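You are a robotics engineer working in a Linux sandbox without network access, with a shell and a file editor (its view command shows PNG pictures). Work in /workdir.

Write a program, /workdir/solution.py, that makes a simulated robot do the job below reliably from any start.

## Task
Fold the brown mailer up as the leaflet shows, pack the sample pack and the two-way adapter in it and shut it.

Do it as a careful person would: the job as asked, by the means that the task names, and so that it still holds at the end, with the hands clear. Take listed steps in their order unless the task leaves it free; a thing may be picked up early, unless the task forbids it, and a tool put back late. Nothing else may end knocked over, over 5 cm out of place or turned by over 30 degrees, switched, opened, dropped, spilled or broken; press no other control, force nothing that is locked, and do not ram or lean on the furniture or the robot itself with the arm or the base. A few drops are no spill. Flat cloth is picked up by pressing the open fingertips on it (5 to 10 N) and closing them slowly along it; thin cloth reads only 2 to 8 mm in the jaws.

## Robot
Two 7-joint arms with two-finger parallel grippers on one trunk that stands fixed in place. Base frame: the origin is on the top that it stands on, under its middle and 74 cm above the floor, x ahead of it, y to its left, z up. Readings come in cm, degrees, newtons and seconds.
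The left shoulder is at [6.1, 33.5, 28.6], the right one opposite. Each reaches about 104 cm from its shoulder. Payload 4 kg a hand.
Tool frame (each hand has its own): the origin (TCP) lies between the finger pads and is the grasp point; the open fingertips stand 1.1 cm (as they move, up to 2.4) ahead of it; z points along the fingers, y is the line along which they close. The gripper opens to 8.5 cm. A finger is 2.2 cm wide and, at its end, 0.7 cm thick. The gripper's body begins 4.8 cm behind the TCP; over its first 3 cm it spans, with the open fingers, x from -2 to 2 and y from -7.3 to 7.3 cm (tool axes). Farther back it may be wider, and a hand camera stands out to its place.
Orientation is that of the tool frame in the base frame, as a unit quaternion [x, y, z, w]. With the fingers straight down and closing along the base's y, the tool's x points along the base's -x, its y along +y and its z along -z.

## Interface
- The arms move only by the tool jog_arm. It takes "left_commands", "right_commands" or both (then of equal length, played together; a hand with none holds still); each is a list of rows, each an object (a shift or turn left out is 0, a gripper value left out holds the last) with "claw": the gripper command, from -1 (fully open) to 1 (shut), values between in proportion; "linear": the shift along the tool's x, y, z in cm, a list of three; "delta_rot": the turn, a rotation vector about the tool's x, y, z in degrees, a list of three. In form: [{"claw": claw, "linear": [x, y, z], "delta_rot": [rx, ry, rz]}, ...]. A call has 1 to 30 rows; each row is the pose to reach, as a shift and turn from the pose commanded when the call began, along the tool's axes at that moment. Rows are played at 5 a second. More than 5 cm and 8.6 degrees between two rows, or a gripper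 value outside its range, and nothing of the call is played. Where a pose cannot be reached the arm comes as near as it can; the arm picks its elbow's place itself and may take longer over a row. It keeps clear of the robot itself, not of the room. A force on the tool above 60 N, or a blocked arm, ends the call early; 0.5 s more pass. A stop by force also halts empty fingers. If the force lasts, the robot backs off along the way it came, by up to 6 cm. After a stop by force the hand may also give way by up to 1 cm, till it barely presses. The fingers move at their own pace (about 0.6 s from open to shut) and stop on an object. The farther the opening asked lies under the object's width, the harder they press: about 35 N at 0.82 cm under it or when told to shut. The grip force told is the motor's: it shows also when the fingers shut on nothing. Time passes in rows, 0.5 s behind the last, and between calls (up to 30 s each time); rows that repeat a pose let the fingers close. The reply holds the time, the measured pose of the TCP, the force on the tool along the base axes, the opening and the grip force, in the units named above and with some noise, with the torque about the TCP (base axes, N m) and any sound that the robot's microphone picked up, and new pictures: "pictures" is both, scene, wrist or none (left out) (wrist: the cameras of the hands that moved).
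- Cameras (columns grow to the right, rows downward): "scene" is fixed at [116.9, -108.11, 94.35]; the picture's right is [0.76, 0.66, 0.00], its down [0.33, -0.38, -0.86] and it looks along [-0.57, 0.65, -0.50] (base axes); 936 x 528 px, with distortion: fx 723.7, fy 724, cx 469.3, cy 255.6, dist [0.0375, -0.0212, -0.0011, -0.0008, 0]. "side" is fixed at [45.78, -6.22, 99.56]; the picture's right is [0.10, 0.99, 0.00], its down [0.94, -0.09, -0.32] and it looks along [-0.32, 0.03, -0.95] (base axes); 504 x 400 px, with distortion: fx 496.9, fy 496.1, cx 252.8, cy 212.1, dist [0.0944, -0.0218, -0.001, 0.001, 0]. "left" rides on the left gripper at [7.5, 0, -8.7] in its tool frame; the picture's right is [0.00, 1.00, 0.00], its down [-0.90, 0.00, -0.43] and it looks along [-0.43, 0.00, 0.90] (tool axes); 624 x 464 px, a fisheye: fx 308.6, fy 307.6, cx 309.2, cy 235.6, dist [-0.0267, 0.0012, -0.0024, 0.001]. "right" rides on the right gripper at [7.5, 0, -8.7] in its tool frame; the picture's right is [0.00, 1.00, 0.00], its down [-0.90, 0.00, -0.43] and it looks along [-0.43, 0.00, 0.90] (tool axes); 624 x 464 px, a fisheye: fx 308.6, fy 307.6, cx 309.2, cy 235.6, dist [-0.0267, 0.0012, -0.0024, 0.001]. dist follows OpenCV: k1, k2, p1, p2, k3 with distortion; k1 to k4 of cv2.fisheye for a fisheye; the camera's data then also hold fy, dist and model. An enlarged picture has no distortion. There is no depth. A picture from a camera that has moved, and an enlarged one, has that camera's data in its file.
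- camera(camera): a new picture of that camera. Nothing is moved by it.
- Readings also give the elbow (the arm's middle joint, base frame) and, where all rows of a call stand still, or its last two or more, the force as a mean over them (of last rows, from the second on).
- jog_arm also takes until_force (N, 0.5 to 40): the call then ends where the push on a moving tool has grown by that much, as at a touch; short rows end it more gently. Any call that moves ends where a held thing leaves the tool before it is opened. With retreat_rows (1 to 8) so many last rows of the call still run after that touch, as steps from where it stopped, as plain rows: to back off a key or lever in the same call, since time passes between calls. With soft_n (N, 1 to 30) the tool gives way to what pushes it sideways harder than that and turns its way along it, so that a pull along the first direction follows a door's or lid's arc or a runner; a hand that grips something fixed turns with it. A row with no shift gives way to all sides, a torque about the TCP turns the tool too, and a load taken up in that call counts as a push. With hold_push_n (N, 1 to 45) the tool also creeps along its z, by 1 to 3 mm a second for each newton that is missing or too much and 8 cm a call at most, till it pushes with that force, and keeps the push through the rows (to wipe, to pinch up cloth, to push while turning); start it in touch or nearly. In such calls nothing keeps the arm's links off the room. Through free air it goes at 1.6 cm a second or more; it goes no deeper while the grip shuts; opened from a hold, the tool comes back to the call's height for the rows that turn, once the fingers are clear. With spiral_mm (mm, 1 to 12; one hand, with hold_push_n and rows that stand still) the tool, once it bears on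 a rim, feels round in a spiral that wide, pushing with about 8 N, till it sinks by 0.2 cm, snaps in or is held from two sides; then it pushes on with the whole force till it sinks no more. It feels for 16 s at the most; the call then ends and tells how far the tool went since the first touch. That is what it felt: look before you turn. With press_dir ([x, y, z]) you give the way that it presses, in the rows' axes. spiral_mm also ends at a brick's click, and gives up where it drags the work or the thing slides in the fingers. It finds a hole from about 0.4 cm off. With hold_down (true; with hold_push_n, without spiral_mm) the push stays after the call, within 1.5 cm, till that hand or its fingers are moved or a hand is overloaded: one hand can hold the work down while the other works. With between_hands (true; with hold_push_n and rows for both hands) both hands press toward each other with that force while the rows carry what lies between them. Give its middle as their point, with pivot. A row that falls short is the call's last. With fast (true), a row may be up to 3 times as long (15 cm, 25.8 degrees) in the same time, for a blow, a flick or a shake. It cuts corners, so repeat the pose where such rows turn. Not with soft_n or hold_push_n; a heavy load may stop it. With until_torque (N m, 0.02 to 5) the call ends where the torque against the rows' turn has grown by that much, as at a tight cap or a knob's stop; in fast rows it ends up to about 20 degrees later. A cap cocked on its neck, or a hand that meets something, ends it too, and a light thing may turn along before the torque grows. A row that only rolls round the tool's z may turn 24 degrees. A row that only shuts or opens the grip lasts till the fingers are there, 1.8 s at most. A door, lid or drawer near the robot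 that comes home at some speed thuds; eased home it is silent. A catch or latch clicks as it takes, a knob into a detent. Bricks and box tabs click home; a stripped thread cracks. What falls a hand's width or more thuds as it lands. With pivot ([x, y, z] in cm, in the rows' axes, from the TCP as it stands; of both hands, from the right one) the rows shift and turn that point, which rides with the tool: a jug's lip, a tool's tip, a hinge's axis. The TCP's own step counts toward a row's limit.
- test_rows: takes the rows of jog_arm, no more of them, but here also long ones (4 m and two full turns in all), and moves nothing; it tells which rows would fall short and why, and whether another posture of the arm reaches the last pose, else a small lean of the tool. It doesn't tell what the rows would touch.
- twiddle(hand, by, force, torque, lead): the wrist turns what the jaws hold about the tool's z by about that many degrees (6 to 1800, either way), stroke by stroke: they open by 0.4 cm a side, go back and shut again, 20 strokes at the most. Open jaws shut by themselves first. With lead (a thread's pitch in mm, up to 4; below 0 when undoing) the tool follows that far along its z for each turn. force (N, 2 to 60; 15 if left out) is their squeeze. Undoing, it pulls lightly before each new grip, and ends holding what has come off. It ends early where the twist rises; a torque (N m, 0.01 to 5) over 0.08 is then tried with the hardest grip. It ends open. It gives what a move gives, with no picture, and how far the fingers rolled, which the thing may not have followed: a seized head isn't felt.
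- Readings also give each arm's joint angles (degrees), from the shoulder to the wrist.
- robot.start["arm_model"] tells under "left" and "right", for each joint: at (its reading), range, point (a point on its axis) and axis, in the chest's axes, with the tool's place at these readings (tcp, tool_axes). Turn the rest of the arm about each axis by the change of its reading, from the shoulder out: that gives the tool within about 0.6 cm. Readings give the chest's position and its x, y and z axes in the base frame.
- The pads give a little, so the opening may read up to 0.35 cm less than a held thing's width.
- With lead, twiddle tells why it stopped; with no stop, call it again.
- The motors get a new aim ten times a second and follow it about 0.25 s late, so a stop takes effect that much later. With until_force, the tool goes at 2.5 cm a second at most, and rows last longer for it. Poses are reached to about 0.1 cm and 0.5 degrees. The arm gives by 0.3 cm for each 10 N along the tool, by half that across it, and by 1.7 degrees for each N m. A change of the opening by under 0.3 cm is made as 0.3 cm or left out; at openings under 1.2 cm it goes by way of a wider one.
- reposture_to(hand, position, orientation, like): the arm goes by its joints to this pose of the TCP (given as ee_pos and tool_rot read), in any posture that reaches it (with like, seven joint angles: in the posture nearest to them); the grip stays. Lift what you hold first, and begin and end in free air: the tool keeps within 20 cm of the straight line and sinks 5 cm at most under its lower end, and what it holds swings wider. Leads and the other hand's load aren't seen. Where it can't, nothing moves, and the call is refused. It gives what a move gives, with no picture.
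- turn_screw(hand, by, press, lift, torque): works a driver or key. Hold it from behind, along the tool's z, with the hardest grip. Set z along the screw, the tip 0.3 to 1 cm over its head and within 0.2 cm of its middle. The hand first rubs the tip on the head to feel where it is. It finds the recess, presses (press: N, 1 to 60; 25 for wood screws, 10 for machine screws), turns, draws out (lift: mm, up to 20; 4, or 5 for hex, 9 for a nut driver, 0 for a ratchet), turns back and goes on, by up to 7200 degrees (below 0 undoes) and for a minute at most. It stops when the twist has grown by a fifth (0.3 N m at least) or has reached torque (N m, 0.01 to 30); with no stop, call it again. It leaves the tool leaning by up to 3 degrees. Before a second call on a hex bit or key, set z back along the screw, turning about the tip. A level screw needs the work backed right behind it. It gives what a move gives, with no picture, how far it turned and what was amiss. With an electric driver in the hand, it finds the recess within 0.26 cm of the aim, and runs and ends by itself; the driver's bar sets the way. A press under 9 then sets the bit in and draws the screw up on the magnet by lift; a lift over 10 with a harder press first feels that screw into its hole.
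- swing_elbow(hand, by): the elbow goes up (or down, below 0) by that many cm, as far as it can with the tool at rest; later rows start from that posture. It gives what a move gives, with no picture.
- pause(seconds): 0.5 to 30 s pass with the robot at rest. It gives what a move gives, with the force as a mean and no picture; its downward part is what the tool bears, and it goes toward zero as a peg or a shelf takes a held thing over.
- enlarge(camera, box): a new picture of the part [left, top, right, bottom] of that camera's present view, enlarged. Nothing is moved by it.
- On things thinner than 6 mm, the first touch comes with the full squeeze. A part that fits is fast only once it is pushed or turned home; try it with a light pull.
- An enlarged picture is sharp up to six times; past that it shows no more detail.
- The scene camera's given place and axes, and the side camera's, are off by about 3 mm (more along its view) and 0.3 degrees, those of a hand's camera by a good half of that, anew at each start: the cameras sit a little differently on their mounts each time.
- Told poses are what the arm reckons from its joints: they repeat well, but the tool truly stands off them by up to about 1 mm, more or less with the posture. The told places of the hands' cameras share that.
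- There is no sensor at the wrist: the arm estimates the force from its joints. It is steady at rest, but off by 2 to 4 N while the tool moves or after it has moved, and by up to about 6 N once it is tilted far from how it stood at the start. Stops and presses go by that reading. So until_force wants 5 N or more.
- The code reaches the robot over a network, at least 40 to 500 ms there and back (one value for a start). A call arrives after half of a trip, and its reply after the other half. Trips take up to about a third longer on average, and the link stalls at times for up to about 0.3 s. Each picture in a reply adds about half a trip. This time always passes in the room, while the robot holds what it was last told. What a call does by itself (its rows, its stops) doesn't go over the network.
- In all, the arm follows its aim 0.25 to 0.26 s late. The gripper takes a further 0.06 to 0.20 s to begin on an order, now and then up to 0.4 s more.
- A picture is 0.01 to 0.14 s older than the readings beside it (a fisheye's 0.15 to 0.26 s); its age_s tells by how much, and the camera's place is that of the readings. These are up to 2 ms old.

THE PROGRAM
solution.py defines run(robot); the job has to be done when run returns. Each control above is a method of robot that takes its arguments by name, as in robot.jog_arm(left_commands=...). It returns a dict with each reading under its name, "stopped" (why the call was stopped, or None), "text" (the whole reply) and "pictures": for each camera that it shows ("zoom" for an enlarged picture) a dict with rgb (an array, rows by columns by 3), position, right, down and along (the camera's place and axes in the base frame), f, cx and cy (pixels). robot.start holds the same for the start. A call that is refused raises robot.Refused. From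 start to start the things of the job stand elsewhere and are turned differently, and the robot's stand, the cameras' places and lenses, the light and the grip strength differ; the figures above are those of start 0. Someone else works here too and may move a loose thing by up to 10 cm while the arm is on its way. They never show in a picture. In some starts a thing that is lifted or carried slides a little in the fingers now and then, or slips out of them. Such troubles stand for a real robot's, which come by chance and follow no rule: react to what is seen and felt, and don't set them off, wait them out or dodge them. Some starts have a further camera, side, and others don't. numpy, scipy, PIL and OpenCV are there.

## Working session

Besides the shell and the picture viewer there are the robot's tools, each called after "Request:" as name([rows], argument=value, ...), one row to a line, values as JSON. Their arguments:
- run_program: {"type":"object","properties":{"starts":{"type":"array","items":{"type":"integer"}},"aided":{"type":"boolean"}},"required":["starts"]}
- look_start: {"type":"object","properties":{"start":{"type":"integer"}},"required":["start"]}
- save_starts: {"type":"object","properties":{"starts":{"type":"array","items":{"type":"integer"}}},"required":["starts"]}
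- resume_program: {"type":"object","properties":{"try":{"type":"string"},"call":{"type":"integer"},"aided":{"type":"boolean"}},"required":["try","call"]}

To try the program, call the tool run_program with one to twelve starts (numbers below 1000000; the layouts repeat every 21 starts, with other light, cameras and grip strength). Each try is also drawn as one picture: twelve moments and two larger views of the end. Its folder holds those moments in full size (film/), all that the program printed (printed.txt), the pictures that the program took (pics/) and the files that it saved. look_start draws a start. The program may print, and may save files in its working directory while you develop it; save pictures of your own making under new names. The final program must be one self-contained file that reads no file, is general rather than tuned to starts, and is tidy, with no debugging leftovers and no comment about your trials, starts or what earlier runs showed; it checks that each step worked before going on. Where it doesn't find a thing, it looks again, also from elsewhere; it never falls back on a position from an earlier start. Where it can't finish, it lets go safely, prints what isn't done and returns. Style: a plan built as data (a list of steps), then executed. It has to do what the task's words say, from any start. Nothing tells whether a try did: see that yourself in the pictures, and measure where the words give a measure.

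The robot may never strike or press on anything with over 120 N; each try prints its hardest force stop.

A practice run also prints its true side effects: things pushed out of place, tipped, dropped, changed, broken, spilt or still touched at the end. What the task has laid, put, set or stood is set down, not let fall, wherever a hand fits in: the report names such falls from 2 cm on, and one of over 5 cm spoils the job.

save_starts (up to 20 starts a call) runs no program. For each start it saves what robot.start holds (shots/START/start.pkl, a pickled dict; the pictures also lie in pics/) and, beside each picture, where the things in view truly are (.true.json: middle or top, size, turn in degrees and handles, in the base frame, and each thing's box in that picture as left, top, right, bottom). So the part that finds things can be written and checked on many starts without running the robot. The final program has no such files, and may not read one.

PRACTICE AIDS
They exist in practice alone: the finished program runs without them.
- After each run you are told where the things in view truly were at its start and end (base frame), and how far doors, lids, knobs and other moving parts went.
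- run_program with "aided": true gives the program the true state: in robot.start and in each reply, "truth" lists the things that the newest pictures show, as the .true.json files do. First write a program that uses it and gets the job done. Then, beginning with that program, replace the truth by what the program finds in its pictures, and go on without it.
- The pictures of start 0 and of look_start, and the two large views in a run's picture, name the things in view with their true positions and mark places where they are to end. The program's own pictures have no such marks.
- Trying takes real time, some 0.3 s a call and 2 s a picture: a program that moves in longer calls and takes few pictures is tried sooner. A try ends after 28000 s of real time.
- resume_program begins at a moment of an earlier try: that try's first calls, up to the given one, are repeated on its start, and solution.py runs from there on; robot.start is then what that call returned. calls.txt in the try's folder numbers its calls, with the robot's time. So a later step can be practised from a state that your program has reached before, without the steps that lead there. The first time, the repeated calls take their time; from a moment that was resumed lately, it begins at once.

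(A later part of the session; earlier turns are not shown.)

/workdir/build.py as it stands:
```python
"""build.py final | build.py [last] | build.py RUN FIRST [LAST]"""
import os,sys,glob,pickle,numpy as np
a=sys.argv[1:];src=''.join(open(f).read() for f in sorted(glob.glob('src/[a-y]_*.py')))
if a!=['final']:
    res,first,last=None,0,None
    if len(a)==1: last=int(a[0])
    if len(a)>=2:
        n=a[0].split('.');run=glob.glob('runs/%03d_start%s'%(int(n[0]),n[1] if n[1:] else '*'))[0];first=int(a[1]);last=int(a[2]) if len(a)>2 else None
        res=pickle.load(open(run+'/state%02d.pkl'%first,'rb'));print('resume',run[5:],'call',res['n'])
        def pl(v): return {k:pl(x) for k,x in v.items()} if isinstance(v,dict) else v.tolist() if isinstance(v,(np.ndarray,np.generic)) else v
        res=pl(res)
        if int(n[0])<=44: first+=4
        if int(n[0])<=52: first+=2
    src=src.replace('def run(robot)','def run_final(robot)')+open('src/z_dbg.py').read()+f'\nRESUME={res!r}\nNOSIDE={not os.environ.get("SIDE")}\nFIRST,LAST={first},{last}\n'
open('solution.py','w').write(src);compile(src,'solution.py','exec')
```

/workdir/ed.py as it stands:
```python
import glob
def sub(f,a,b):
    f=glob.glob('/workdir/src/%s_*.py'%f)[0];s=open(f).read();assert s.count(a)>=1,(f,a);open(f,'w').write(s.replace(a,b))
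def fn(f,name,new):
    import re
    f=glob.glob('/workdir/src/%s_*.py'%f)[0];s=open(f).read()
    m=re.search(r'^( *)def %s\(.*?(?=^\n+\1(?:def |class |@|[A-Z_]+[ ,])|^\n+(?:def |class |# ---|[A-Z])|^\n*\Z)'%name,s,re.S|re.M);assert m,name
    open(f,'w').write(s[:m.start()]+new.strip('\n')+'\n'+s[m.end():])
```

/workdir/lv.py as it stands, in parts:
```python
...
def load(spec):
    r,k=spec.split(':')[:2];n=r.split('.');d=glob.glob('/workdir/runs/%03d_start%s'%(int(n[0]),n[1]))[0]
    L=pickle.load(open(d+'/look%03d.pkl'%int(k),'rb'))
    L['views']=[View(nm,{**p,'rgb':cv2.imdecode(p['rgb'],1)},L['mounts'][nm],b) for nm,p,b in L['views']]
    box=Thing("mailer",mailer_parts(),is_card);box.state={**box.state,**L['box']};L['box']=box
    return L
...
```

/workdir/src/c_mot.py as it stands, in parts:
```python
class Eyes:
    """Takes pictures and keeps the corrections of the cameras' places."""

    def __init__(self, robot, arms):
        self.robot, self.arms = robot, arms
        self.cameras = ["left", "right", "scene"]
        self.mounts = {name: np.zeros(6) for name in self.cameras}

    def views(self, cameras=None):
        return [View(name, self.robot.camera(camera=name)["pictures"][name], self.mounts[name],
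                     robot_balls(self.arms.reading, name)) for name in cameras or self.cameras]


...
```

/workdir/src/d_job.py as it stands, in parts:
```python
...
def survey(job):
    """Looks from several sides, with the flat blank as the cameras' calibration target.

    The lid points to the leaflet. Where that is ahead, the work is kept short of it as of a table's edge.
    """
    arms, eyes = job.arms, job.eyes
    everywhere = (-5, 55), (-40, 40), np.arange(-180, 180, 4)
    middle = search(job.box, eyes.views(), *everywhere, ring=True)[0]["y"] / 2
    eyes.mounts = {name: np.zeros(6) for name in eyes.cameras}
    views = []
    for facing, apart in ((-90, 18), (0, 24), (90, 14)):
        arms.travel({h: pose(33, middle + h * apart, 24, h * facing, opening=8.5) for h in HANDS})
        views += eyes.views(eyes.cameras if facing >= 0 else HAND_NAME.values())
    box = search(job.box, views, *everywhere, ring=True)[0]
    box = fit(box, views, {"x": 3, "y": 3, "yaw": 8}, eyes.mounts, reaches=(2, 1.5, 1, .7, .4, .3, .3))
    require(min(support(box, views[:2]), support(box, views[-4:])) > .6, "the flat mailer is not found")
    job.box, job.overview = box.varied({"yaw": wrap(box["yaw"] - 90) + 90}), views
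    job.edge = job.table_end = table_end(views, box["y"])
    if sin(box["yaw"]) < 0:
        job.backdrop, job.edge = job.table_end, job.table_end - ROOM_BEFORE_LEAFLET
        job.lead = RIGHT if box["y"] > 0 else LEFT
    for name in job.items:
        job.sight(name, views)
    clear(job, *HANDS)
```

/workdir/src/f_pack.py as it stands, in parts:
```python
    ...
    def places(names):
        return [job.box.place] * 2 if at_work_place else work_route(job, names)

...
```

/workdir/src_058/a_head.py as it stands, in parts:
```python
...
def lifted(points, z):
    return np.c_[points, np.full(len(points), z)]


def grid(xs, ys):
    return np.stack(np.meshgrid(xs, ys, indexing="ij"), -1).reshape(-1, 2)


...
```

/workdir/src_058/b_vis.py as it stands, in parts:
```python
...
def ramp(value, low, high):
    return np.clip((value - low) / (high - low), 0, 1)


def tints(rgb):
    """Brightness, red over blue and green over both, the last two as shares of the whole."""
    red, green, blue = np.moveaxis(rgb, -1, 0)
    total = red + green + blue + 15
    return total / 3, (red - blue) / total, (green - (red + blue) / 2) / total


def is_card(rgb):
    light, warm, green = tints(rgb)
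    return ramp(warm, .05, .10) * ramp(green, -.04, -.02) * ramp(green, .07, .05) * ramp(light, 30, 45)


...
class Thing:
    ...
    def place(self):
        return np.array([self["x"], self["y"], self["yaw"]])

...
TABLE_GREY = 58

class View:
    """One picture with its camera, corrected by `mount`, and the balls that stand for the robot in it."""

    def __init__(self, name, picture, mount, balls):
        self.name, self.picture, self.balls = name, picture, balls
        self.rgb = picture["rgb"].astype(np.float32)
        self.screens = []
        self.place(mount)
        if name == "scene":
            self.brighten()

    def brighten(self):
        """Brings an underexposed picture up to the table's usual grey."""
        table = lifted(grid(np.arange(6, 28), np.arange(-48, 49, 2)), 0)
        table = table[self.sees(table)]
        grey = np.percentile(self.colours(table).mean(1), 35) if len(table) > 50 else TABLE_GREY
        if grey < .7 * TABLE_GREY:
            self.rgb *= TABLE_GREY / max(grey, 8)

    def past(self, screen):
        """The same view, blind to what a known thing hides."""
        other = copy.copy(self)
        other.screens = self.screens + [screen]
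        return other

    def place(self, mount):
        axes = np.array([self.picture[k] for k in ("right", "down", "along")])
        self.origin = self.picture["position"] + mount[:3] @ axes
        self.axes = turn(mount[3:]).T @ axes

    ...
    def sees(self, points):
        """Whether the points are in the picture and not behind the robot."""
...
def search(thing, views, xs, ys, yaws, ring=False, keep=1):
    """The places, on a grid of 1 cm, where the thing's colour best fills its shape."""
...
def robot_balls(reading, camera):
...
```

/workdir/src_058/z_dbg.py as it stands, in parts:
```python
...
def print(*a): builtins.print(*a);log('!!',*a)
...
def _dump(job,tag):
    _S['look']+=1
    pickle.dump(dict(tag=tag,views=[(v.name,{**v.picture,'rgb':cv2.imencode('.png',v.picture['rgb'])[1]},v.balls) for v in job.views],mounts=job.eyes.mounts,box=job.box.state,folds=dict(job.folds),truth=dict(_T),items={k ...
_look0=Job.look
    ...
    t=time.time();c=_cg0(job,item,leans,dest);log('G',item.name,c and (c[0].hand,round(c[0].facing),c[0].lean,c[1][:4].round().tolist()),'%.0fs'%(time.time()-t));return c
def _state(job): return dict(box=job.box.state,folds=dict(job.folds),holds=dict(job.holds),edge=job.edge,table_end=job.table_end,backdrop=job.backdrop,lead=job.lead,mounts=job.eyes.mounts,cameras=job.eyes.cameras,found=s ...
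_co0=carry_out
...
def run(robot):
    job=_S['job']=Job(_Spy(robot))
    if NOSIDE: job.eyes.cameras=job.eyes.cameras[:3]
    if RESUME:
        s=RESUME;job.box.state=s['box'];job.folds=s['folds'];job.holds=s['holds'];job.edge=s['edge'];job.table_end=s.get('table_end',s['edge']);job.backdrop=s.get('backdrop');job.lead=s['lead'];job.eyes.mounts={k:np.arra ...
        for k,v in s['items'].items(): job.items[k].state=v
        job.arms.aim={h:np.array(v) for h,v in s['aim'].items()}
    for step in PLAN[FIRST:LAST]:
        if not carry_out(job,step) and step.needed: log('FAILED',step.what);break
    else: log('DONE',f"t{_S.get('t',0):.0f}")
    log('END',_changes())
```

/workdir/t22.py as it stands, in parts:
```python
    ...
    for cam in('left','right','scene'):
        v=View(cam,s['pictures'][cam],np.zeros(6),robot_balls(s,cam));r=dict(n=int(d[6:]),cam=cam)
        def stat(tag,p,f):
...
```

```bash
cd /workdir && cat > p60.py <<'E'
from ed import *
sub('b','''class View:
    """One picture with its camera, corrected by `mount`, and the balls that stand for the robot in it."""

    def __init__(self, name, picture, mount, balls):
        self.name, self.picture, self.balls = name, picture, balls
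        self.rgb = picture["rgb"].astype(np.float32)
        self.screens = []
        self.place(mount)
        if name == "scene":
            self.brighten()

    def brighten(self):
        """Brings an underexposed picture up to the table's usual grey."""
        table = lifted(grid(np.arange(6, 28), np.arange(-48, 49, 2)), 0)
        table = table[self.sees(table)]
        grey = np.percentile(self.colours(table).mean(1), 35) if len(table) > 50 else TABLE_GREY
        if grey < .7 * TABLE_GREY:
            self.rgb *= TABLE_GREY / max(grey, 8)
''','''def white_balance(views):
    """The gains that make the table grey in one camera's views. It is the darkest thing near the robot."""
    colours = np.concatenate([view.near_table() for view in views])
    if len(colours) < 100:
        return np.ones(3)
    darkest = colours[np.argsort(colours.sum(1))][len(colours) // 20:len(colours) // 3].mean(0)
    return np.clip(darkest.mean() / darkest, .8, 1.25)


class View:
    """One picture with its camera, corrected by `mount` and `gains`, and the balls that stand for the robot in it."""

    def __init__(self, name, picture, mount, gains, balls):
        self.name, self.picture, self.balls, self.screens = name, picture, balls, []
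        self.place(mount)
        self.develop(gains)

    def develop(self, gains):
        """Takes the colour cast out, and brings an underexposed scene picture up to the table's usual grey."""
        rgb = self.picture["rgb"]
        self.rgb = np.float32(rgb * gains ** ramp(rgb, 255., 215.))
        table = self.near_table() if self.name == "scene" else []
        grey = np.percentile(table.mean(1), 35) if len(table) > 50 else TABLE_GREY
        if grey < .7 * TABLE_GREY:
            self.rgb *= TABLE_GREY / max(grey, 8)

    def near_table(self):
        """The colours seen on the table near the robot."""
        points = lifted(grid(np.arange(6, 28), np.arange(-48, 49, 2)), 0)
        return self.colours(points)[self.sees(points)]
''')
sub('c','''        self.mounts = {name: np.zeros(6) for name in self.cameras}

    def views(self, cameras=None):
        return [View(name, self.robot.camera(camera=name)["pictures"][name], self.mounts[name],
                     robot_balls(self.arms.reading, name)) for name in cameras or self.cameras]
''','''        self.forget()

    def forget(self):
        self.mounts = {name: np.zeros(6) for name in self.cameras}
        self.gains = {name: np.ones(3) for name in self.cameras}

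    def views(self, cameras=None):
        return [View(name, self.robot.camera(camera=name)["pictures"][name], self.mounts[name], self.gains[name],
                     robot_balls(self.arms.reading, name)) for name in cameras or self.cameras]

    def balance(self, views):
        self.gains = {name: white_balance([view for view in views if view.name == name]) for name in self.cameras}
        for view in views:
            view.develop(self.gains[view.name])
''')
sub('c',"""Takes pictures and keeps the corrections of the cameras' places.""","""Takes pictures and keeps the corrections of the cameras' places and colours.""")
sub('d','''    eyes.mounts = {name: np.zeros(6) for name in eyes.cameras}
''','''    eyes.forget()
''')
sub('d','''    box = search(job.box, views, *everywhere, ring=True)[0]
''','''    eyes.balance(views)
    box = search(job.box, views, *everywhere, ring=True)[0]
''')
sub('z','mounts=job.eyes.mounts,box','mounts=job.eyes.mounts,gains=job.eyes.gains,box')
sub('z','mounts=job.eyes.mounts,cameras','mounts=job.eyes.mounts,gains=job.eyes.gains,cameras')
sub('z',"job.found=s['found'];","job.found=s['found'];job.eyes.gains.update({k:np.array(v) for k,v in s.get('gains',{}).items()});")
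s=open('lv.py').read().replace("L['mounts'][nm],b)","L['mounts'][nm],L.get('gains',{}).get(nm,np.ones(3)),b)");open('lv.py','w').write(s)
s=open('t22.py').read().replace("np.zeros(6),robot_balls(s,cam));","np.zeros(6),np.ones(3),robot_balls(s,cam));v.develop(white_balance([v]));");open('t22.py','w').write(s)
E
PYTHONPATH=. python3 p60.py && python3 t22.py
```

```text
card left 158 pct 0,2,50,98,100: [0.23 0.67 1.   1.   1.  ] [111. 127. 167. 201. 225.] [0.06 0.08 0.16 0.18 0.22] [-0.    0.    0.01  0.02  0.03]
   worst 2l:0.23(154,0.06,0.010) 1034l:0.50(158,0.08,0.009) 1076l:0.62(155,0.08,0.010) 4r:0.63(170,0.08,0.027) 1063r:0.91(175,0.10,0.020) 1015l:0.97(225,0.10,0.008)
card scene 100 pct 0,2,50,98,100: [0.78 0.88 0.99 1.   1.  ] [110. 119. 146. 175. 181.] [0.15 0.15 0.16 0.17 0.18] [0.   0.01 0.01 0.01 0.01]
   worst 1089s:0.78(132,0.16,0.009) 1065s:0.85(154,0.16,0.010) 1041s:0.88(130,0.18,0.009) 1068s:0.89(155,0.15,0.012) 1044s:0.90(131,0.16,0.010) 12s:0.91(154,0.16,0.011)
table left 56 pct 0,2,50,98,100: [0.74 0.78 0.89 1.   1.  ] [ 63.  66.  82. 100. 101.] [-0.   -0.    0.    0.01  0.01] [-0. -0. -0.  0.  0.]
   worst 1031r:0.74(90,0.00,-0.001) 1034r:0.78(80,0.00,0.000) 1048r:0.78(67,-0.00,-0.001) 1081r:0.79(70,-0.00,-0.001) 1055r:0.79(88,0.00,0.000) 1039r:0.79(70,-0.00,-0.001)
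table scene 100 pct 0,2,50,98,100: [0.72 0.77 0.9  1.   1.  ] [53. 58. 71. 90. 94.] [-0.01 -0.    0.    0.01  0.01] [-0. -0. -0.  0.  0.]
   worst 5s:0.72(60,-0.00,0.001) 9s:0.76(84,-0.00,-0.001) 1034s:0.77(70,0.00,0.001) 1019s:0.78(78,0.00,0.000) 1076s:0.78(62,-0.00,0.001) 1013s:0.78(75,0.00,-0.000)
blue left 48 pct 0,2,50,98,100: [0.62 0.71 0.82 1.   1.  ] [ 98. 101. 123. 160. 172.] [-0.36 -0.36 -0.3  -0.24 -0.21] [-0.05 -0.04 -0.03 -0.02 -0.02]
   worst 1064r:0.62(131,-0.21,-0.024) 1043r:0.71(130,-0.28,-0.020) 1039r:0.74(107,-0.32,-0.028) 10r:0.75(134,-0.29,-0.026) 1076r:0.75(148,-0.29,-0.035) 17r:0.77(156,-0.28,-0.025)
blue scene 88 pct 0,2,50,98,100: [0.52 0.66 0.81 0.93 0.95] [ 80.  87. 112. 141. 157.] [-0.34 -0.34 -0.29 -0.22 -0.17] [-0.04 -0.04 -0.03 -0.03 -0.02]
   worst 1019s:0.52(157,-0.17,-0.018) 5s:0.66(89,-0.23,-0.028) 1030s:0.66(87,-0.25,-0.036) 1057s:0.66(118,-0.32,-0.035) 1048s:0.68(113,-0.29,-0.036) 1089s:0.68(125,-0.23,-0.032)
white left 55 pct 0,2,50,98,100: [0.87 0.93 1.   1.   1.  ] [191. 201. 252. 260. 260.] [-0.02 -0.02  0.01  0.03  0.04] [-0.02 -0.01  0.    0.01  0.01]
   worst 7r:0.87(248,0.01,0.002) 16l:0.93(226,0.03,0.002) 1035r:0.94(253,0.00,0.000) 19l:0.95(236,0.02,0.004) 1048l:0.95(201,0.02,0.003) 1034l:0.97(251,-0.02,0.005)
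white scene 71 pct 0,2,50,98,100: [0.67 0.67 1.   1.   1.  ] [170. 180. 230. 260. 260.] [0.   0.   0.03 0.05 0.05] [-0.   -0.    0.    0.01  0.01]
   worst 1017s:0.67(240,0.02,0.006) 1030s:0.67(202,0.03,0.002) 1088s:0.67(227,0.03,0.005) 1083s:0.75(209,0.04,0.005) 1042s:0.77(175,0.05,0.004) 1040s:0.78(219,0.02,0.006)
```

```bash
cd /workdir && cat > t24.py <<'E'
from lv import *
import re
for d in sorted(sum([glob.glob('runs/%s*'%r) for r in sys.argv[1:]],[])):
    spec=f"{int(d[5:8])}.{d[14:]}"
    try: L=load(spec+':3')
    except Exception as e: continue
    if L['tag']!='survey': continue
    out=[]
    for cam in('left','right','scene'):
        vs=[v for v in L['views'] if v.name==cam];g=white_balance(vs)
        c=np.concatenate([v.near_table() for v in vs]);share=(is_card(c)<.3).mean()
        for v in vs: v.develop(g)
        p=L['box'].points('face');cc=np.concatenate([v.colours(p)[v.sees(p)] for v in vs])
        out.append('%d %.2f w%.3f c%.2f'%(len(c),share,np.median(tints(cc)[1]),is_card(cc).mean()))
    print(spec,' | '.join(out))
E
python3 t24.py 053 056 057 058
```

```text
53.117 1481 0.43 w0.151 c1.00 | 1657 0.64 w0.149 c1.00 | 1051 0.60 w0.163 c0.90
53.126 1602 0.54 w0.150 c0.99 | 1494 0.44 w0.158 c1.00 | 1479 0.72 w0.161 c0.96
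53.131 1502 0.43 w0.154 c1.00 | 1576 0.59 w0.156 c1.00 | 1371 0.73 w0.157 c0.97
53.133 1503 0.56 w0.159 c1.00 | 1562 0.57 w0.159 c1.00 | 1720 0.67 w0.159 c1.00
53.134 1571 0.54 w0.161 c1.00 | 1488 0.47 w0.159 c1.00 | 817 0.73 w0.171 c0.95
53.153 1510 0.43 w0.154 c1.00 | 1568 0.53 w0.150 c0.99 | 1093 0.67 w0.159 c0.96
56.212 1472 0.43 w0.162 c1.00 | 1588 0.59 w0.156 c1.00 | 1245 0.80 w0.160 c0.92
56.214 1498 0.55 w0.159 c1.00 | 1588 0.65 w0.160 c1.00 | 1572 0.75 w0.165 c0.99
56.219 1559 0.56 w0.152 c1.00 | 1502 0.50 w0.156 c1.00 | 904 0.56 w0.157 c0.98
56.220 1539 0.48 w0.159 c1.00 | 1542 0.51 w0.157 c0.99 | 1354 0.75 w0.167 c0.94
56.221 1513 0.41 w0.150 c1.00 | 1605 0.55 w0.157 c1.00 | 1239 0.45 w0.156 c1.00
56.224 1599 0.53 w0.150 c0.99 | 1507 0.44 w0.150 c1.00 | 1275 0.45 w0.146 c0.92
56.226 1562 0.56 w0.162 c0.99 | 1485 0.48 w0.163 c1.00 | 1818 0.62 w0.172 c1.00
56.227 1587 0.56 w0.162 c0.98 | 1481 0.44 w0.160 c1.00 | 1642 0.69 w0.162 c0.97
57.211 1516 0.49 w0.159 c1.00 | 1537 0.56 w0.162 c1.00 | 851 0.54 w0.162 c0.98
57.219 1546 0.55 w0.152 c1.00 | 1504 0.50 w0.155 c1.00 | 904 0.56 w0.157 c0.98
57.224 1608 0.54 w0.150 c1.00 | 1513 0.44 w0.150 c1.00 | 1276 0.45 w0.147 c0.92
57.226 1556 0.56 w0.162 c0.99 | 1488 0.48 w0.163 c1.00 | 1828 0.62 w0.172 c1.00
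57.227 1583 0.57 w0.162 c0.98 | 1474 0.44 w0.159 c1.00 | 1642 0.69 w0.162 c0.97
57.228 1493 0.48 w0.160 c1.00 | 1597 0.63 w0.162 c1.00 | 1716 0.59 w0.166 c1.00
58.227 1578 0.57 w0.162 c0.98 | 1483 0.44 w0.160 c1.00 | 1643 0.69 w0.161 c0.97
58.228 1485 0.47 w0.161 c1.00 | 1598 0.63 w0.162 c1.00 | 1716 0.59 w0.166 c1.00
58.321 1535 0.44 w0.153 c1.00 | 1588 0.53 w0.152 c0.99 | 1455 0.72 w0.163 c0.94
58.323 1593 0.56 w0.160 c1.00 | 1483 0.47 w0.154 c1.00 | 1220 0.65 w0.167 c0.99
58.325 1515 0.47 w0.150 c1.00 | 1539 0.50 w0.155 c0.99 | 1988 0.60 w0.160 c1.00
58.327 1485 0.46 w0.161 c1.00 | 1623 0.65 w0.156 c1.00 | 1265 0.65 w0.154 c0.99
58.330 1607 0.61 w0.140 c1.00 | 1475 0.44 w0.152 c1.00 | 368 0.86 w0.159 c0.79
58.333 1482 0.49 w0.162 c1.00 | 1591 0.63 w0.158 c1.00 | 1445 0.75 w0.165 c0.97
```

```bash
cd /workdir && sed -i 's|len(colours) // 20:len(colours) // 3\]|len(colours) // 20:len(colours) // 4]|' src/b_vis.py && python3 build.py && cp -r src src_059
```

```text
(no output)
```

Request:
run_program(starts=[1074,1019,1064,1029,1030,1031,1034,1036,1038,1063,1087,1048], aided=true)

```text
start 1074: the program ran to its end; ended at 551 s after 449 calls; force stops 0; side effects: none; picture: runs/063_start1074/film.png
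truly, at the start (base frame, cm): brown mailer middle [18.3, -4.1, 0.2], turned 56.0 degrees; sample pack middle [23.7, -30.0, 1.0], turned 92.0 degrees; brown mailer inside top [18.0, -3.9, 0.3], turned 56.0 degrees; two-way adapter middle [20.6, 29.5, 1.0], turned 39.0 degrees; brown mailer right inner wall middle [29.1, 12.0, 0.2], turned to 0.0 degrees (shut 90.0, open 0.0); brown mailer right front ear middle [32.2, 0.5, 0.2], turned to -0.0 degrees (shut 90.0, open 0.0); brown mailer right wall top middle [27.2, 9.1, 0.2], turned to 0.0 degrees (shut 90.0, open 0.0); brown mailer right outer wall middle [25.3, 6.3, 0.2], turned to -0.0 degrees (shut 90.0, open 0.0); brown mailer right back ear middle [17.4, 10.5, 0.2], turned to 0.0 degrees (shut 90.0, open 0.0); brown mailer front wall middle [25.8, -9.2, 0.2], turned to 0.0 degrees (shut 90.0, open 0.0); brown mailer right lid wing middle [9.3, 14.7, 0.2], turned to 0.0 degrees (shut 90.0, open 0.0); brown mailer back wall middle [10.8, 1.0, 0.2], turned to -0.0 degrees (shut 90.0, open 0.0)
truly, at the end (base frame, cm): brown mailer middle [31.7, 1.8, 0.2], turned 103.0 degrees; sample pack middle [32.4, -1.2, 1.3], turned 16.0 degrees; brown mailer inside top [31.4, 1.7, 0.3], turned 103.0 degrees; two-way adapter middle [31.6, 5.5, 1.3], turned 11.0 degrees; brown mailer left lid wing middle [32.7, -6.7, 10.5], turned to 82.4 degrees (shut 90.0, open 0.0); brown mailer right lid wing middle [28.8, 9.9, 10.5], turned to 81.1 degrees (shut 90.0, open 0.0); brown mailer left wall top middle [33.8, -6.9, 6.4], turned to 92.7 degrees (shut 90.0, open 0.0); brown mailer right wall top middle [29.7, 10.6, 6.4], turned to 93.6 degrees (shut 90.0, open 0.0); brown mailer left outer wall middle [33.9, -7.3, 3.3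], turned to 89.6 degrees (shut 90.0, open 0.0); brown mailer right front ear middle [32.9, 11.4, 3.2], turned to 89.5 degrees (shut 90.0, open 0.0); brown mailer left back ear middle [30.7, -7.7, 3.1], turned to 89.5 degrees (shut 90.0, open 0.0); brown mailer left inner wall middle [33.7, -6.6, 3.3], turned to 86.6 degrees (shut 90.0, open 0.0); brown mailer right outer wall middle [29.6, 10.9, 3.3], turned to 89.6 degrees (shut 90.0, open 0.0); brown mailer tuck flap middle [32.6, 2.0, 19.1], turned to -0.0 degrees (shut 90.0, open 0.0); brown mailer left front ear middle [37.0, -6.2, 3.2], turned to 89.5 degrees (shut 90.0, open 0.0); brown mailer right inner wall middle [29.7, 10.2, 3.3], turned to 85.7 degrees (shut 90.0, open 0.0)
truly, parts that move: brown mailer right inner wall turns from 90 (shut) to 0 (open) degrees: 0 at the start, 0 to 110.6 on the way, 85.7 at the end; brown mailer right front ear turns from 90 (shut) to 0 (open) degrees: -0 at the start, -63.2 to 148.8 on the way, 89.5 at the end; brown mailer right wall top turns from 90 (shut) to 0 (open) degrees: 0 at the start, 0 to 98.5 on the way, 93.6 at the end; brown mailer right outer wall turns from 90 (shut) to 0 (open) degrees: -0 at the start, -0 to 90.4 on the way, 89.6 at the end; brown mailer right back ear turns from 90 (shut) to 0 (open) degrees: 0 at the start, 0 to 147.2 on the way, 89.5 at the end; brown mailer front wall turns from 90 (shut) to 0 (open) degrees: 0 at the start, 0 to 156.5 on the way, 89.5 at the end; brown mailer right lid wing turns from 90 (shut) to 0 (open) degrees: 0 at the start, -0.2 to 97.4 on the way, 81.1 at the end; brown mailer back wall turns from 90 (shut) to 0 (open) degrees: -0 at the start, -0 to 91.2 on the way, 91.2 at the end
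Trouble with 'pack the sample pack': there is no way round the mailer.
Trouble with 'fold the lid's wings in': an arm fell short.

start 1019: the program ran to its end; ended at 766 s after 479 calls; force stops 0; side effects: none; picture: runs/063_start1019/film.png
truly, at the start (base frame, cm): brown mailer middle [19.4, 7.9, 0.2], turned 85.0 degrees; sample pack middle [19.5, -40.5, 1.0], turned 122.0 degrees; brown mailer inside top [19.0, 7.9, 0.3], turned 85.0 degrees; two-way adapter middle [22.9, 39.0, 1.0], turned 111.0 degrees; brown mailer right front ear middle [29.2, 18.7, 0.2], turned to -0.0 degrees (shut 90.0, open 0.0); brown mailer left front ear middle [27.3, -4.4, 0.2], turned to -0.0 degrees (shut 90.0, open 0.0); brown mailer right inner wall middle [21.0, 27.2, 0.2], turned to 0.0 degrees (shut 90.0, open 0.0); brown mailer front wall middle [28.4, 7.1, 0.2], turned to 0.0 degrees (shut 90.0, open 0.0); brown mailer right wall top middle [20.7, 23.8, 0.2], turned to 0.0 degrees (shut 90.0, open 0.0); brown mailer right outer wall middle [20.4, 20.4, 0.2], turned to -0.0 degrees (shut 90.0, open 0.0); brown mailer left outer wall middle [18.3, -4.6, 0.2], turned to -0.0 degrees (shut 90.0, open 0.0); brown mailer left wall top middle [18.0, -8.0, 0.2], turned to 0.0 degrees (shut 90.0, open 0.0); brown mailer left inner wall middle [17.7, -11.4, 0.2], turned to 0.0 degrees (shut 90.0, open 0.0); brown mailer right back ear middle [11.5, 20.2, 0.2], turned to 0.0 degrees (shut 90.0, open 0.0)
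truly, at the end (base frame, cm): brown mailer middle [29.3, -0.1, 0.2], turned 91.0 degrees; sample pack middle [29.4, -3.1, 1.3], turned -178.0 degrees; brown mailer inside top [28.9, -0.1, 0.3], turned 91.0 degrees; two-way adapter middle [28.5, 3.5, 1.3], turned 178.0 degrees; brown mailer right wall top middle [29.1, 9.0, 6.4], turned to 93.0 degrees (shut 90.0, open 0.0); brown mailer left wall top middle [29.4, -9.1, 6.4], turned to 93.0 degrees (shut 90.0, open 0.0); brown mailer right lid wing middle [29.0, 8.2, 4.1], turned to 89.0 degrees (shut 90.0, open 0.0); brown mailer right outer wall middle [29.1, 9.3, 3.3], turned to 89.6 degrees (shut 90.0, open 0.0); brown mailer left lid wing middle [29.2, -8.3, 4.1], turned to 87.9 degrees (shut 90.0, open 0.0); brown mailer left outer wall middle [29.4, -9.4, 3.3], turned to 89.6 degrees (shut 90.0, open 0.0); brown mailer right front ear middle [32.4, 9.0, 3.2], turned to 89.5 degrees (shut 90.0, open 0.0); brown mailer right inner wall middle [29.1, 8.6, 3.3], turned to 86.3 degrees (shut 90.0, open 0.0); brown mailer left front ear middle [32.7, -9.0, 3.2], turned to 89.5 degrees (shut 90.0, open 0.0); brown mailer left inner wall middle [29.4, -8.8, 3.3], turned to 87.4 degrees (shut 90.0, open 0.0); brown mailer right back ear middle [25.9, 8.9, 3.2], turned to 89.5 degrees (shut 90.0, open 0.0); brown mailer left back ear middle [26.1, -9.1, 3.2], turned to 89.5 degrees (shut 90.0, open 0.0)
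truly, parts that move: brown mailer right front ear turns from 90 (shut) to 0 (open) degrees: -0 at the start, -53.6 to 148.3 on the way, 89.5 at the end; brown mailer left front ear turns from 90 (shut) to 0 (open) degrees: -0 at the start, -53.6 to 148.4 on the way, 89.5 at the end; brown mailer right inner wall turns from 90 (shut) to 0 (open) degrees: 0 at the start, 0 to 112.1 on the way, 86.3 at the end; brown mailer front wall turns from 90 (shut) to 0 (open) degrees: 0 at the start, 0 to 153.6 on the way, 89.6 at the end; brown mailer right wall top turns from 90 (shut) to 0 (open) degrees: 0 at the start, 0 to 98.4 on the way, 93 at the end; brown mailer right outer wall turns from 90 (shut) to 0 (open) degrees: -0 at the start, -0 to 90.4 on the way, 89.6 at the end; brown mailer left outer wall turns from 90 (shut) to 0 (open) degrees: -0 at the start, -0 to 90.4 on the way, 89.6 at the end; brown mailer left wall top turns from 90 (shut) to 0 (open) degrees: 0 at the start, 0 to 98.1 on the way, 93 at the end

start 1064: the program ran to its end; ended at 601 s after 502 calls; force stops 0; side effects: none; picture: runs/063_start1064/film.png
truly, at the start (base frame, cm): brown mailer middle [20.8, -4.5, 0.2], turned 120.0 degrees; sample pack middle [28.3, -33.3, 1.0], turned -31.0 degrees; brown mailer inside top [20.4, -4.7, 0.3], turned 120.0 degrees; two-way adapter middle [6.8, 22.9, 1.0], turned -138.0 degrees; brown mailer front wall middle [28.6, 0.0, 0.2], turned to 0.0 degrees (shut 90.0, open 0.0); brown mailer right front ear middle [22.8, 10.0, 0.2], turned to -0.0 degrees (shut 90.0, open 0.0); brown mailer left front ear middle [34.3, -10.2, 0.2], turned to -0.0 degrees (shut 90.0, open 0.0); brown mailer left inner wall middle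 [30.3, -21.3, 0.2], turned to 0.0 degrees (shut 90.0, open 0.0); brown mailer right outer wall middle [14.6, 6.4, 0.2], turned to -0.0 degrees (shut 90.0, open 0.0); brown mailer left outer wall middle [26.9, -15.3, 0.2], turned to -0.0 degrees (shut 90.0, open 0.0); brown mailer right wall top middle [12.9, 9.4, 0.2], turned to 0.0 degrees (shut 90.0, open 0.0); brown mailer left wall top middle [28.6, -18.4, 0.2], turned to 0.0 degrees (shut 90.0, open 0.0); brown mailer right inner wall middle [11.2, 12.4, 0.2], turned to 0.0 degrees (shut 90.0, open 0.0)
truly, at the end (base frame, cm): brown mailer middle [29.1, 0.0, 0.2], turned 90.0 degrees; sample pack middle [29.3, -3.1, 1.3], turned 1.0 degrees; brown mailer inside top [28.7, 0.0, 0.3], turned 90.0 degrees; two-way adapter middle [30.5, 3.7, 1.3], turned -1.0 degrees; brown mailer left wall top middle [29.2, -9.0, 6.4], turned to 93.8 degrees (shut 90.0, open 0.0); brown mailer right wall top middle [29.1, 9.0, 6.4], turned to 92.9 degrees (shut 90.0, open 0.0); brown mailer left lid wing middle [29.0, -8.3, 4.0], turned to 88.0 degrees (shut 90.0, open 0.0); brown mailer left outer wall middle [29.2, -9.3, 3.3], turned to 89.6 degrees (shut 90.0, open 0.0); brown mailer right outer wall middle [29.1, 9.4, 3.3], turned to 89.6 degrees (shut 90.0, open 0.0); brown mailer right lid wing middle [28.9, 8.2, 4.0], turned to 89.0 degrees (shut 90.0, open 0.0); brown mailer left front ear middle [32.5, -9.0, 3.2], turned to 89.5 degrees (shut 90.0, open 0.0); brown mailer right front ear middle [32.4, 9.0, 3.2], turned to 89.5 degrees (shut 90.0, open 0.0); brown mailer left inner wall middle [29.2, -8.7, 3.3], turned to 86.5 degrees (shut 90.0, open 0.0); brown mailer right inner wall middle [29.1, 8.6, 3.3], turned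 to 86.4 degrees (shut 90.0, open 0.0); brown mailer left back ear middle [25.9, -9.0, 3.2], turned to 89.5 degrees (shut 90.0, open 0.0); brown mailer right back ear middle [25.8, 9.0, 3.2], turned to 89.5 degrees (shut 90.0, open 0.0)
truly, parts that move: brown mailer front wall turns from 90 (shut) to 0 (open) degrees: 0 at the start, 0 to 152.5 on the way, 89.5 at the end; brown mailer right front ear turns from 90 (shut) to 0 (open) degrees: -0 at the start, -49.5 to 148 on the way, 89.5 at the end; brown mailer left front ear turns from 90 (shut) to 0 (open) degrees: -0 at the start, -49.5 to 146.5 on the way, 89.5 at the end; brown mailer left inner wall turns from 90 (shut) to 0 (open) degrees: 0 at the start, 0 to 113.4 on the way, 86.5 at the end; brown mailer right outer wall turns from 90 (shut) to 0 (open) degrees: -0 at the start, -0 to 90.4 on the way, 89.6 at the end; brown mailer left outer wall turns from 90 (shut) to 0 (open) degrees: -0 at the start, -0 to 90.4 on the way, 89.6 at the end; brown mailer right wall top turns from 90 (shut) to 0 (open) degrees: 0 at the start, 0 to 98.4 on the way, 92.9 at the end; brown mailer left wall top turns from 90 (shut) to 0 (open) degrees: 0 at the start, 0 to 97.9 on the way, 93.8 at the end

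start 1029: the program ran to its end; ended at 654 s after 489 calls; force stops 0; side effects: none; picture: runs/063_start1029/film.png
truly, at the start (base frame, cm): brown mailer middle [19.3, -5.1, 0.2], turned 114.0 degrees; sample pack middle [17.2, -33.7, 1.0], turned 30.0 degrees; brown mailer inside top [18.9, -5.2, 0.3], turned 114.0 degrees; two-way adapter middle [22.1, 26.2, 1.0], turned -167.0 degrees; brown mailer left inner wall middle [27.1, -22.9, 0.2], turned to 0.0 degrees (shut 90.0, open 0.0); brown mailer left wall top middle [25.7, -19.7, 0.2], turned to 0.0 degrees (shut 90.0, open 0.0); brown mailer front wall middle [27.6, -1.5, 0.2], turned to 0.0 degrees (shut 90.0, open 0.0); brown mailer left front ear middle [32.1, -12.1, 0.2], turned to -0.0 degrees (shut 90.0, open 0.0); brown mailer left outer wall middle [24.3, -16.5, 0.2], turned to -0.0 degrees (shut 90.0, open 0.0); brown mailer right front ear middle [22.8, 9.1, 0.2], turned to -0.0 degrees (shut 90.0, open 0.0); brown mailer left back ear middle [15.8, -19.3, 0.2], turned to 0.0 degrees (shut 90.0, open 0.0)
truly, at the end (base frame, cm): brown mailer middle [29.0, -0.2, 0.2], turned 90.0 degrees; sample pack middle [29.2, -3.3, 1.3], turned 1.0 degrees; brown mailer inside top [28.6, -0.2, 0.3], turned 90.0 degrees; two-way adapter middle [28.5, 3.3, 1.3], turned 179.0 degrees; brown mailer right wall top middle [29.0, 8.9, 6.4], turned to 92.9 degrees (shut 90.0, open 0.0); brown mailer left wall top middle [29.1, -9.2, 6.4], turned to 93.8 degrees (shut 90.0, open 0.0); brown mailer left outer wall middle [29.1, -9.5, 3.3], turned to 89.6 degrees (shut 90.0, open 0.0); brown mailer right outer wall middle [29.0, 9.2, 3.3], turned to 89.6 degrees (shut 90.0, open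 0.0); brown mailer left lid wing middle [28.9, -8.5, 4.0], turned to 87.9 degrees (shut 90.0, open 0.0); brown mailer right lid wing middle [28.9, 8.1, 4.0], turned to 89.0 degrees (shut 90.0, open 0.0); brown mailer right front ear middle [32.3, 8.8, 3.2], turned to 89.5 degrees (shut 90.0, open 0.0); brown mailer left front ear middle [32.4, -9.2, 3.2], turned to 89.5 degrees (shut 90.0, open 0.0); brown mailer left inner wall middle [29.1, -8.9, 3.3], turned to 86.6 degrees (shut 90.0, open 0.0); brown mailer right inner wall middle [29.0, 8.5, 3.3], turned to 86.5 degrees (shut 90.0, open 0.0); brown mailer left back ear middle [25.8, -9.2, 3.2], turned to 89.5 degrees (shut 90.0, open 0.0); brown mailer right back ear middle [25.7, 8.8, 3.2], turned to 89.5 degrees (shut 90.0, open 0.0)
truly, parts that move: brown mailer left inner wall turns from 90 (shut) to 0 (open) degrees: 0 at the start, 0 to 113.9 on the way, 86.6 at the end; brown mailer left wall top turns from 90 (shut) to 0 (open) degrees: 0 at the start, 0 to 98.2 on the way, 93.8 at the end; brown mailer front wall turns from 90 (shut) to 0 (open) degrees: 0 at the start, 0 to 153.5 on the way, 89.5 at the end; brown mailer left front ear turns from 90 (shut) to 0 (open) degrees: -0 at the start, -53 to 147.7 on the way, 89.5 at the end; brown mailer left outer wall turns from 90 (shut) to 0 (open) degrees: -0 at the start, -0 to 90.4 on the way, 89.6 at the end; brown mailer right front ear turns from 90 (shut) to 0 (open) degrees: -0 at the start, -53 to 150.3 on the way, 89.5 at the end; brown mailer left back ear turns from 90 (shut) to 0 (open) degrees: 0 at the start, 0 to 145.2 on the way, 89.5 at the end; brown mailer left lid wing turns from 90 (shut) to 0 (open) degrees: 0 at the start, 0 to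 98.7 on the way, 87.9 at the end
Trouble with 'pack the sample pack': stopped in row 7 (right hand): the held thing left the tool; the commanded pose is now the measured one.

start 1030: the program ran to its end; ended at 700 s after 499 calls; force stops 0; side effects: none; picture: runs/063_start1030/film.png
truly, at the start (base frame, cm): brown mailer middle [23.4, 5.0, 0.2], turned 103.0 degrees; sample pack middle [2.4, -20.2, 1.0], turned -86.0 degrees; brown mailer inside top [23.0, 4.9, 0.3], turned 103.0 degrees; two-way adapter middle [16.7, 35.3, 1.0], turned 62.0 degrees; brown mailer left front ear middle [34.8, -4.3, 0.2], turned to -0.0 degrees (shut 90.0, open 0.0); brown mailer front wall middle [32.2, 7.0, 0.2], turned to 0.0 degrees (shut 90.0, open 0.0); brown mailer left outer wall middle [26.3, -7.2, 0.2], turned to -0.0 degrees (shut 90.0, open 0.0); brown mailer left wall top middle [27.1, -10.6, 0.2], turned to 0.0 degrees (shut 90.0, open 0.0); brown mailer left inner wall middle [27.9, -13.9, 0.2], turned to 0.0 degrees (shut 90.0, open 0.0); brown mailer right front ear middle [29.5, 18.3, 0.2], turned to -0.0 degrees (shut 90.0, open 0.0); brown mailer left back ear middle [17.4, -8.4, 0.2], turned to 0.0 degrees (shut 90.0, open 0.0); brown mailer back wall middle [14.6, 2.9, 0.2], turned to -0.0 degrees (shut 90.0, open 0.0); brown mailer right outer wall middle [20.6, 17.1, 0.2], turned to -0.0 degrees (shut 90.0, open 0.0); brown mailer right wall top middle [19.8, 20.5, 0.2], turned to 0.0 degrees (shut 90.0, open 0.0); brown mailer right back ear middle [12.1, 14.2, 0.2], turned to 0.0 degrees (shut 90.0, open 0.0); brown mailer left lid wing middle [8.3, -9.4, 0.2], turned to 0.0 degrees (shut 90.0, open 0.0)
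truly, at the end (base frame, cm): brown mailer middle [29.1, 0.0, 0.2], turned 90.0 degrees; sample pack middle [29.2, -3.1, 1.3], turned 1.0 degrees; two-way adapter middle [29.7, 3.5, 1.3], turned -2.0 degrees; brown mailer left wall top middle [29.1, -9.1, 6.4], turned to 93.7 degrees (shut 90.0, open 0.0); brown mailer right wall top middle [29.0, 9.0, 6.4], turned to 93.4 degrees (shut 90.0, open 0.0); brown mailer left outer wall middle [29.1, -9.4, 3.3], turned to 89.6 degrees (shut 90.0, open 0.0); brown mailer left lid wing middle [28.9, -8.3, 4.0], turned to 87.9 degrees (shut 90.0, open 0.0); brown mailer right outer wall middle [29.0, 9.3, 3.3], turned to 89.6 degrees (shut 90.0, open 0.0); brown mailer right lid wing middle [28.9, 8.2, 4.0], turned to 89.0 degrees (shut 90.0, open 0.0); brown mailer left front ear middle [32.4, -9.0, 3.2], turned to 89.5 degrees (shut 90.0, open 0.0); brown mailer right front ear middle [32.3, 9.0, 3.2], turned to 89.5 degrees (shut 90.0, open 0.0); brown mailer left inner wall middle [29.1, -8.7, 3.3], turned to 86.7 degrees (shut 90.0, open 0.0); brown mailer right inner wall middle [29.0, 8.6, 3.3], turned to 86.0 degrees (shut 90.0, open 0.0); brown mailer left back ear middle [25.8, -9.1, 3.2], turned to 89.5 degrees (shut 90.0, open 0.0); brown mailer right back ear middle [25.7, 8.9, 3.2], turned to 89.5 degrees (shut 90.0, open 0.0); brown mailer lid middle [28.9, 0.0, 6.3], turned to 91.4 degrees (shut 90.0, open 0.0)
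truly, parts that move: brown mailer left front ear turns from 90 (shut) to 0 (open) degrees: -0 at the start, -57.3 to 147.8 on the way, 89.5 at the end; brown mailer front wall turns from 90 (shut) to 0 (open) degrees: 0 at the start, 0 to 154.7 on the way, 89.7 at the end; brown mailer left outer wall turns from 90 (shut) to 0 (open) degrees: -0 at the start, -0 to 90.4 on the way, 89.6 at the end; brown mailer left wall top turns from 90 (shut) to 0 (open) degrees: 0 at the start, 0 to 98.3 on the way, 93.7 at the end; brown mailer left inner wall turns from 90 (shut) to 0 (open) degrees: 0 at the start, 0 to 110.6 on the way, 86.7 at the end; brown mailer right front ear turns from 90 (shut) to 0 (open) degrees: -0 at the start, -57.3 to 149.8 on the way, 89.5 at the end; brown mailer left back ear turns from 90 (shut) to 0 (open) degrees: 0 at the start, 0 to 145.7 on the way, 89.5 at the end; brown mailer back wall turns from 90 (shut) to 0 (open) degrees: -0 at the start, -0.7 to 91.3 on the way, 89.7 at the end

start 1031: the program ran to its end; ended at 692 s after 464 calls; force stops 0; side effects: none; picture: runs/063_start1031/film.png
truly, at the start (base frame, cm): brown mailer middle [24.1, 10.7, 0.2], turned 93.0 degrees; sample pack middle [25.6, -25.3, 1.0], turned 106.0 degrees; brown mailer inside top [23.7, 10.6, 0.3], turned 93.0 degrees; two-way adapter middle [27.2, 41.7, 1.0], turned 15.0 degrees; brown mailer left front ear middle [33.7, -0.4, 0.2], turned to -0.0 degrees (shut 90.0, open 0.0); brown mailer front wall middle [33.1, 11.2, 0.2], turned to 0.0 degrees (shut 90.0, open 0.0); brown mailer left outer wall middle [24.9, -1.8, 0.2], turned to -0.0 degrees (shut 90.0, open 0.0); brown mailer left wall top middle [25.1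, -5.3, 0.2], turned to 0.0 degrees (shut 90.0, open 0.0); brown mailer left inner wall middle [25.3, -8.7, 0.2], turned to 0.0 degrees (shut 90.0, open 0.0); brown mailer left back ear middle [15.9, -1.5, 0.2], turned to 0.0 degrees (shut 90.0, open 0.0); brown mailer right front ear middle [32.3, 22.8, 0.2], turned to -0.0 degrees (shut 90.0, open 0.0); brown mailer back wall middle [15.1, 10.1, 0.2], turned to -0.0 degrees (shut 90.0, open 0.0); brown mailer right outer wall middle [23.4, 23.1, 0.2], turned to -0.0 degrees (shut 90.0, open 0.0); brown mailer right wall top middle [23.2, 26.6, 0.2], turned to 0.0 degrees (shut 90.0, open 0.0); brown mailer left lid wing middle [6.8, -0.9, 0.2], turned to 0.0 degrees (shut 90.0, open 0.0); brown mailer right back ear middle [14.5, 21.7, 0.2], turned to 0.0 degrees (shut 90.0, open 0.0)
truly, at the end (base frame, cm): brown mailer middle [28.9, -0.2, 0.2], turned 91.0 degrees; sample pack middle [29.4, -3.2, 1.3], turned -176.0 degrees; brown mailer inside top [28.5, -0.2, 0.3], turned 91.0 degrees; brown mailer left wall top middle [29.0, -9.2, 6.4], turned to 93.8 degrees (shut 90.0, open 0.0); brown mailer right wall top middle [28.8, 8.8, 6.4], turned to 93.0 degrees (shut 90.0, open 0.0); brown mailer left lid wing middle [28.9, -8.5, 4.1], turned to 87.9 degrees (shut 90.0, open 0.0); brown mailer left outer wall middle [29.0, -9.6, 3.3], turned to 89.6 degrees (shut 90.0, open 0.0); brown mailer right lid wing middle [28.6, 8.0, 4.1], turned to 89.0 degrees (shut 90.0, open 0.0); brown mailer right outer wall middle [28.7, 9.1, 3.3], turned to 89.6 degrees (shut 90.0, open 0.0); brown mailer right front ear middle [32.0, 8.8, 3.2], turned to 89.5 degrees (shut 90.0, open 0.0); brown mailer left front ear middle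 [32.3, -9.2, 3.2], turned to 89.5 degrees (shut 90.0, open 0.0); brown mailer left inner wall middle [29.0, -8.9, 3.3], turned to 86.6 degrees (shut 90.0, open 0.0); brown mailer right inner wall middle [28.8, 8.4, 3.3], turned to 86.3 degrees (shut 90.0, open 0.0); brown mailer left back ear middle [25.7, -9.3, 3.2], turned to 89.5 degrees (shut 90.0, open 0.0); brown mailer right back ear middle [25.5, 8.7, 3.2], turned to 89.5 degrees (shut 90.0, open 0.0); brown mailer lid middle [28.7, -0.2, 6.4], turned to 90.8 degrees (shut 90.0, open 0.0)
truly, parts that move: brown mailer left front ear turns from 90 (shut) to 0 (open) degrees: -0 at the start, -56.9 to 148.4 on the way, 89.5 at the end; brown mailer front wall turns from 90 (shut) to 0 (open) degrees: 0 at the start, 0 to 154.6 on the way, 89.9 at the end; brown mailer left outer wall turns from 90 (shut) to 0 (open) degrees: -0 at the start, -0 to 90.4 on the way, 89.6 at the end; brown mailer left wall top turns from 90 (shut) to 0 (open) degrees: 0 at the start, 0 to 98.3 on the way, 93.8 at the end; brown mailer left inner wall turns from 90 (shut) to 0 (open) degrees: 0 at the start, 0 to 113 on the way, 86.6 at the end; brown mailer left back ear turns from 90 (shut) to 0 (open) degrees: 0 at the start, 0 to 146.1 on the way, 89.5 at the end; brown mailer right front ear turns from 90 (shut) to 0 (open) degrees: -0 at the start, -56.9 to 147.3 on the way, 89.5 at the end; brown mailer back wall turns from 90 (shut) to 0 (open) degrees: -0 at the start, -0 to 91.3 on the way, 89.6 at the end

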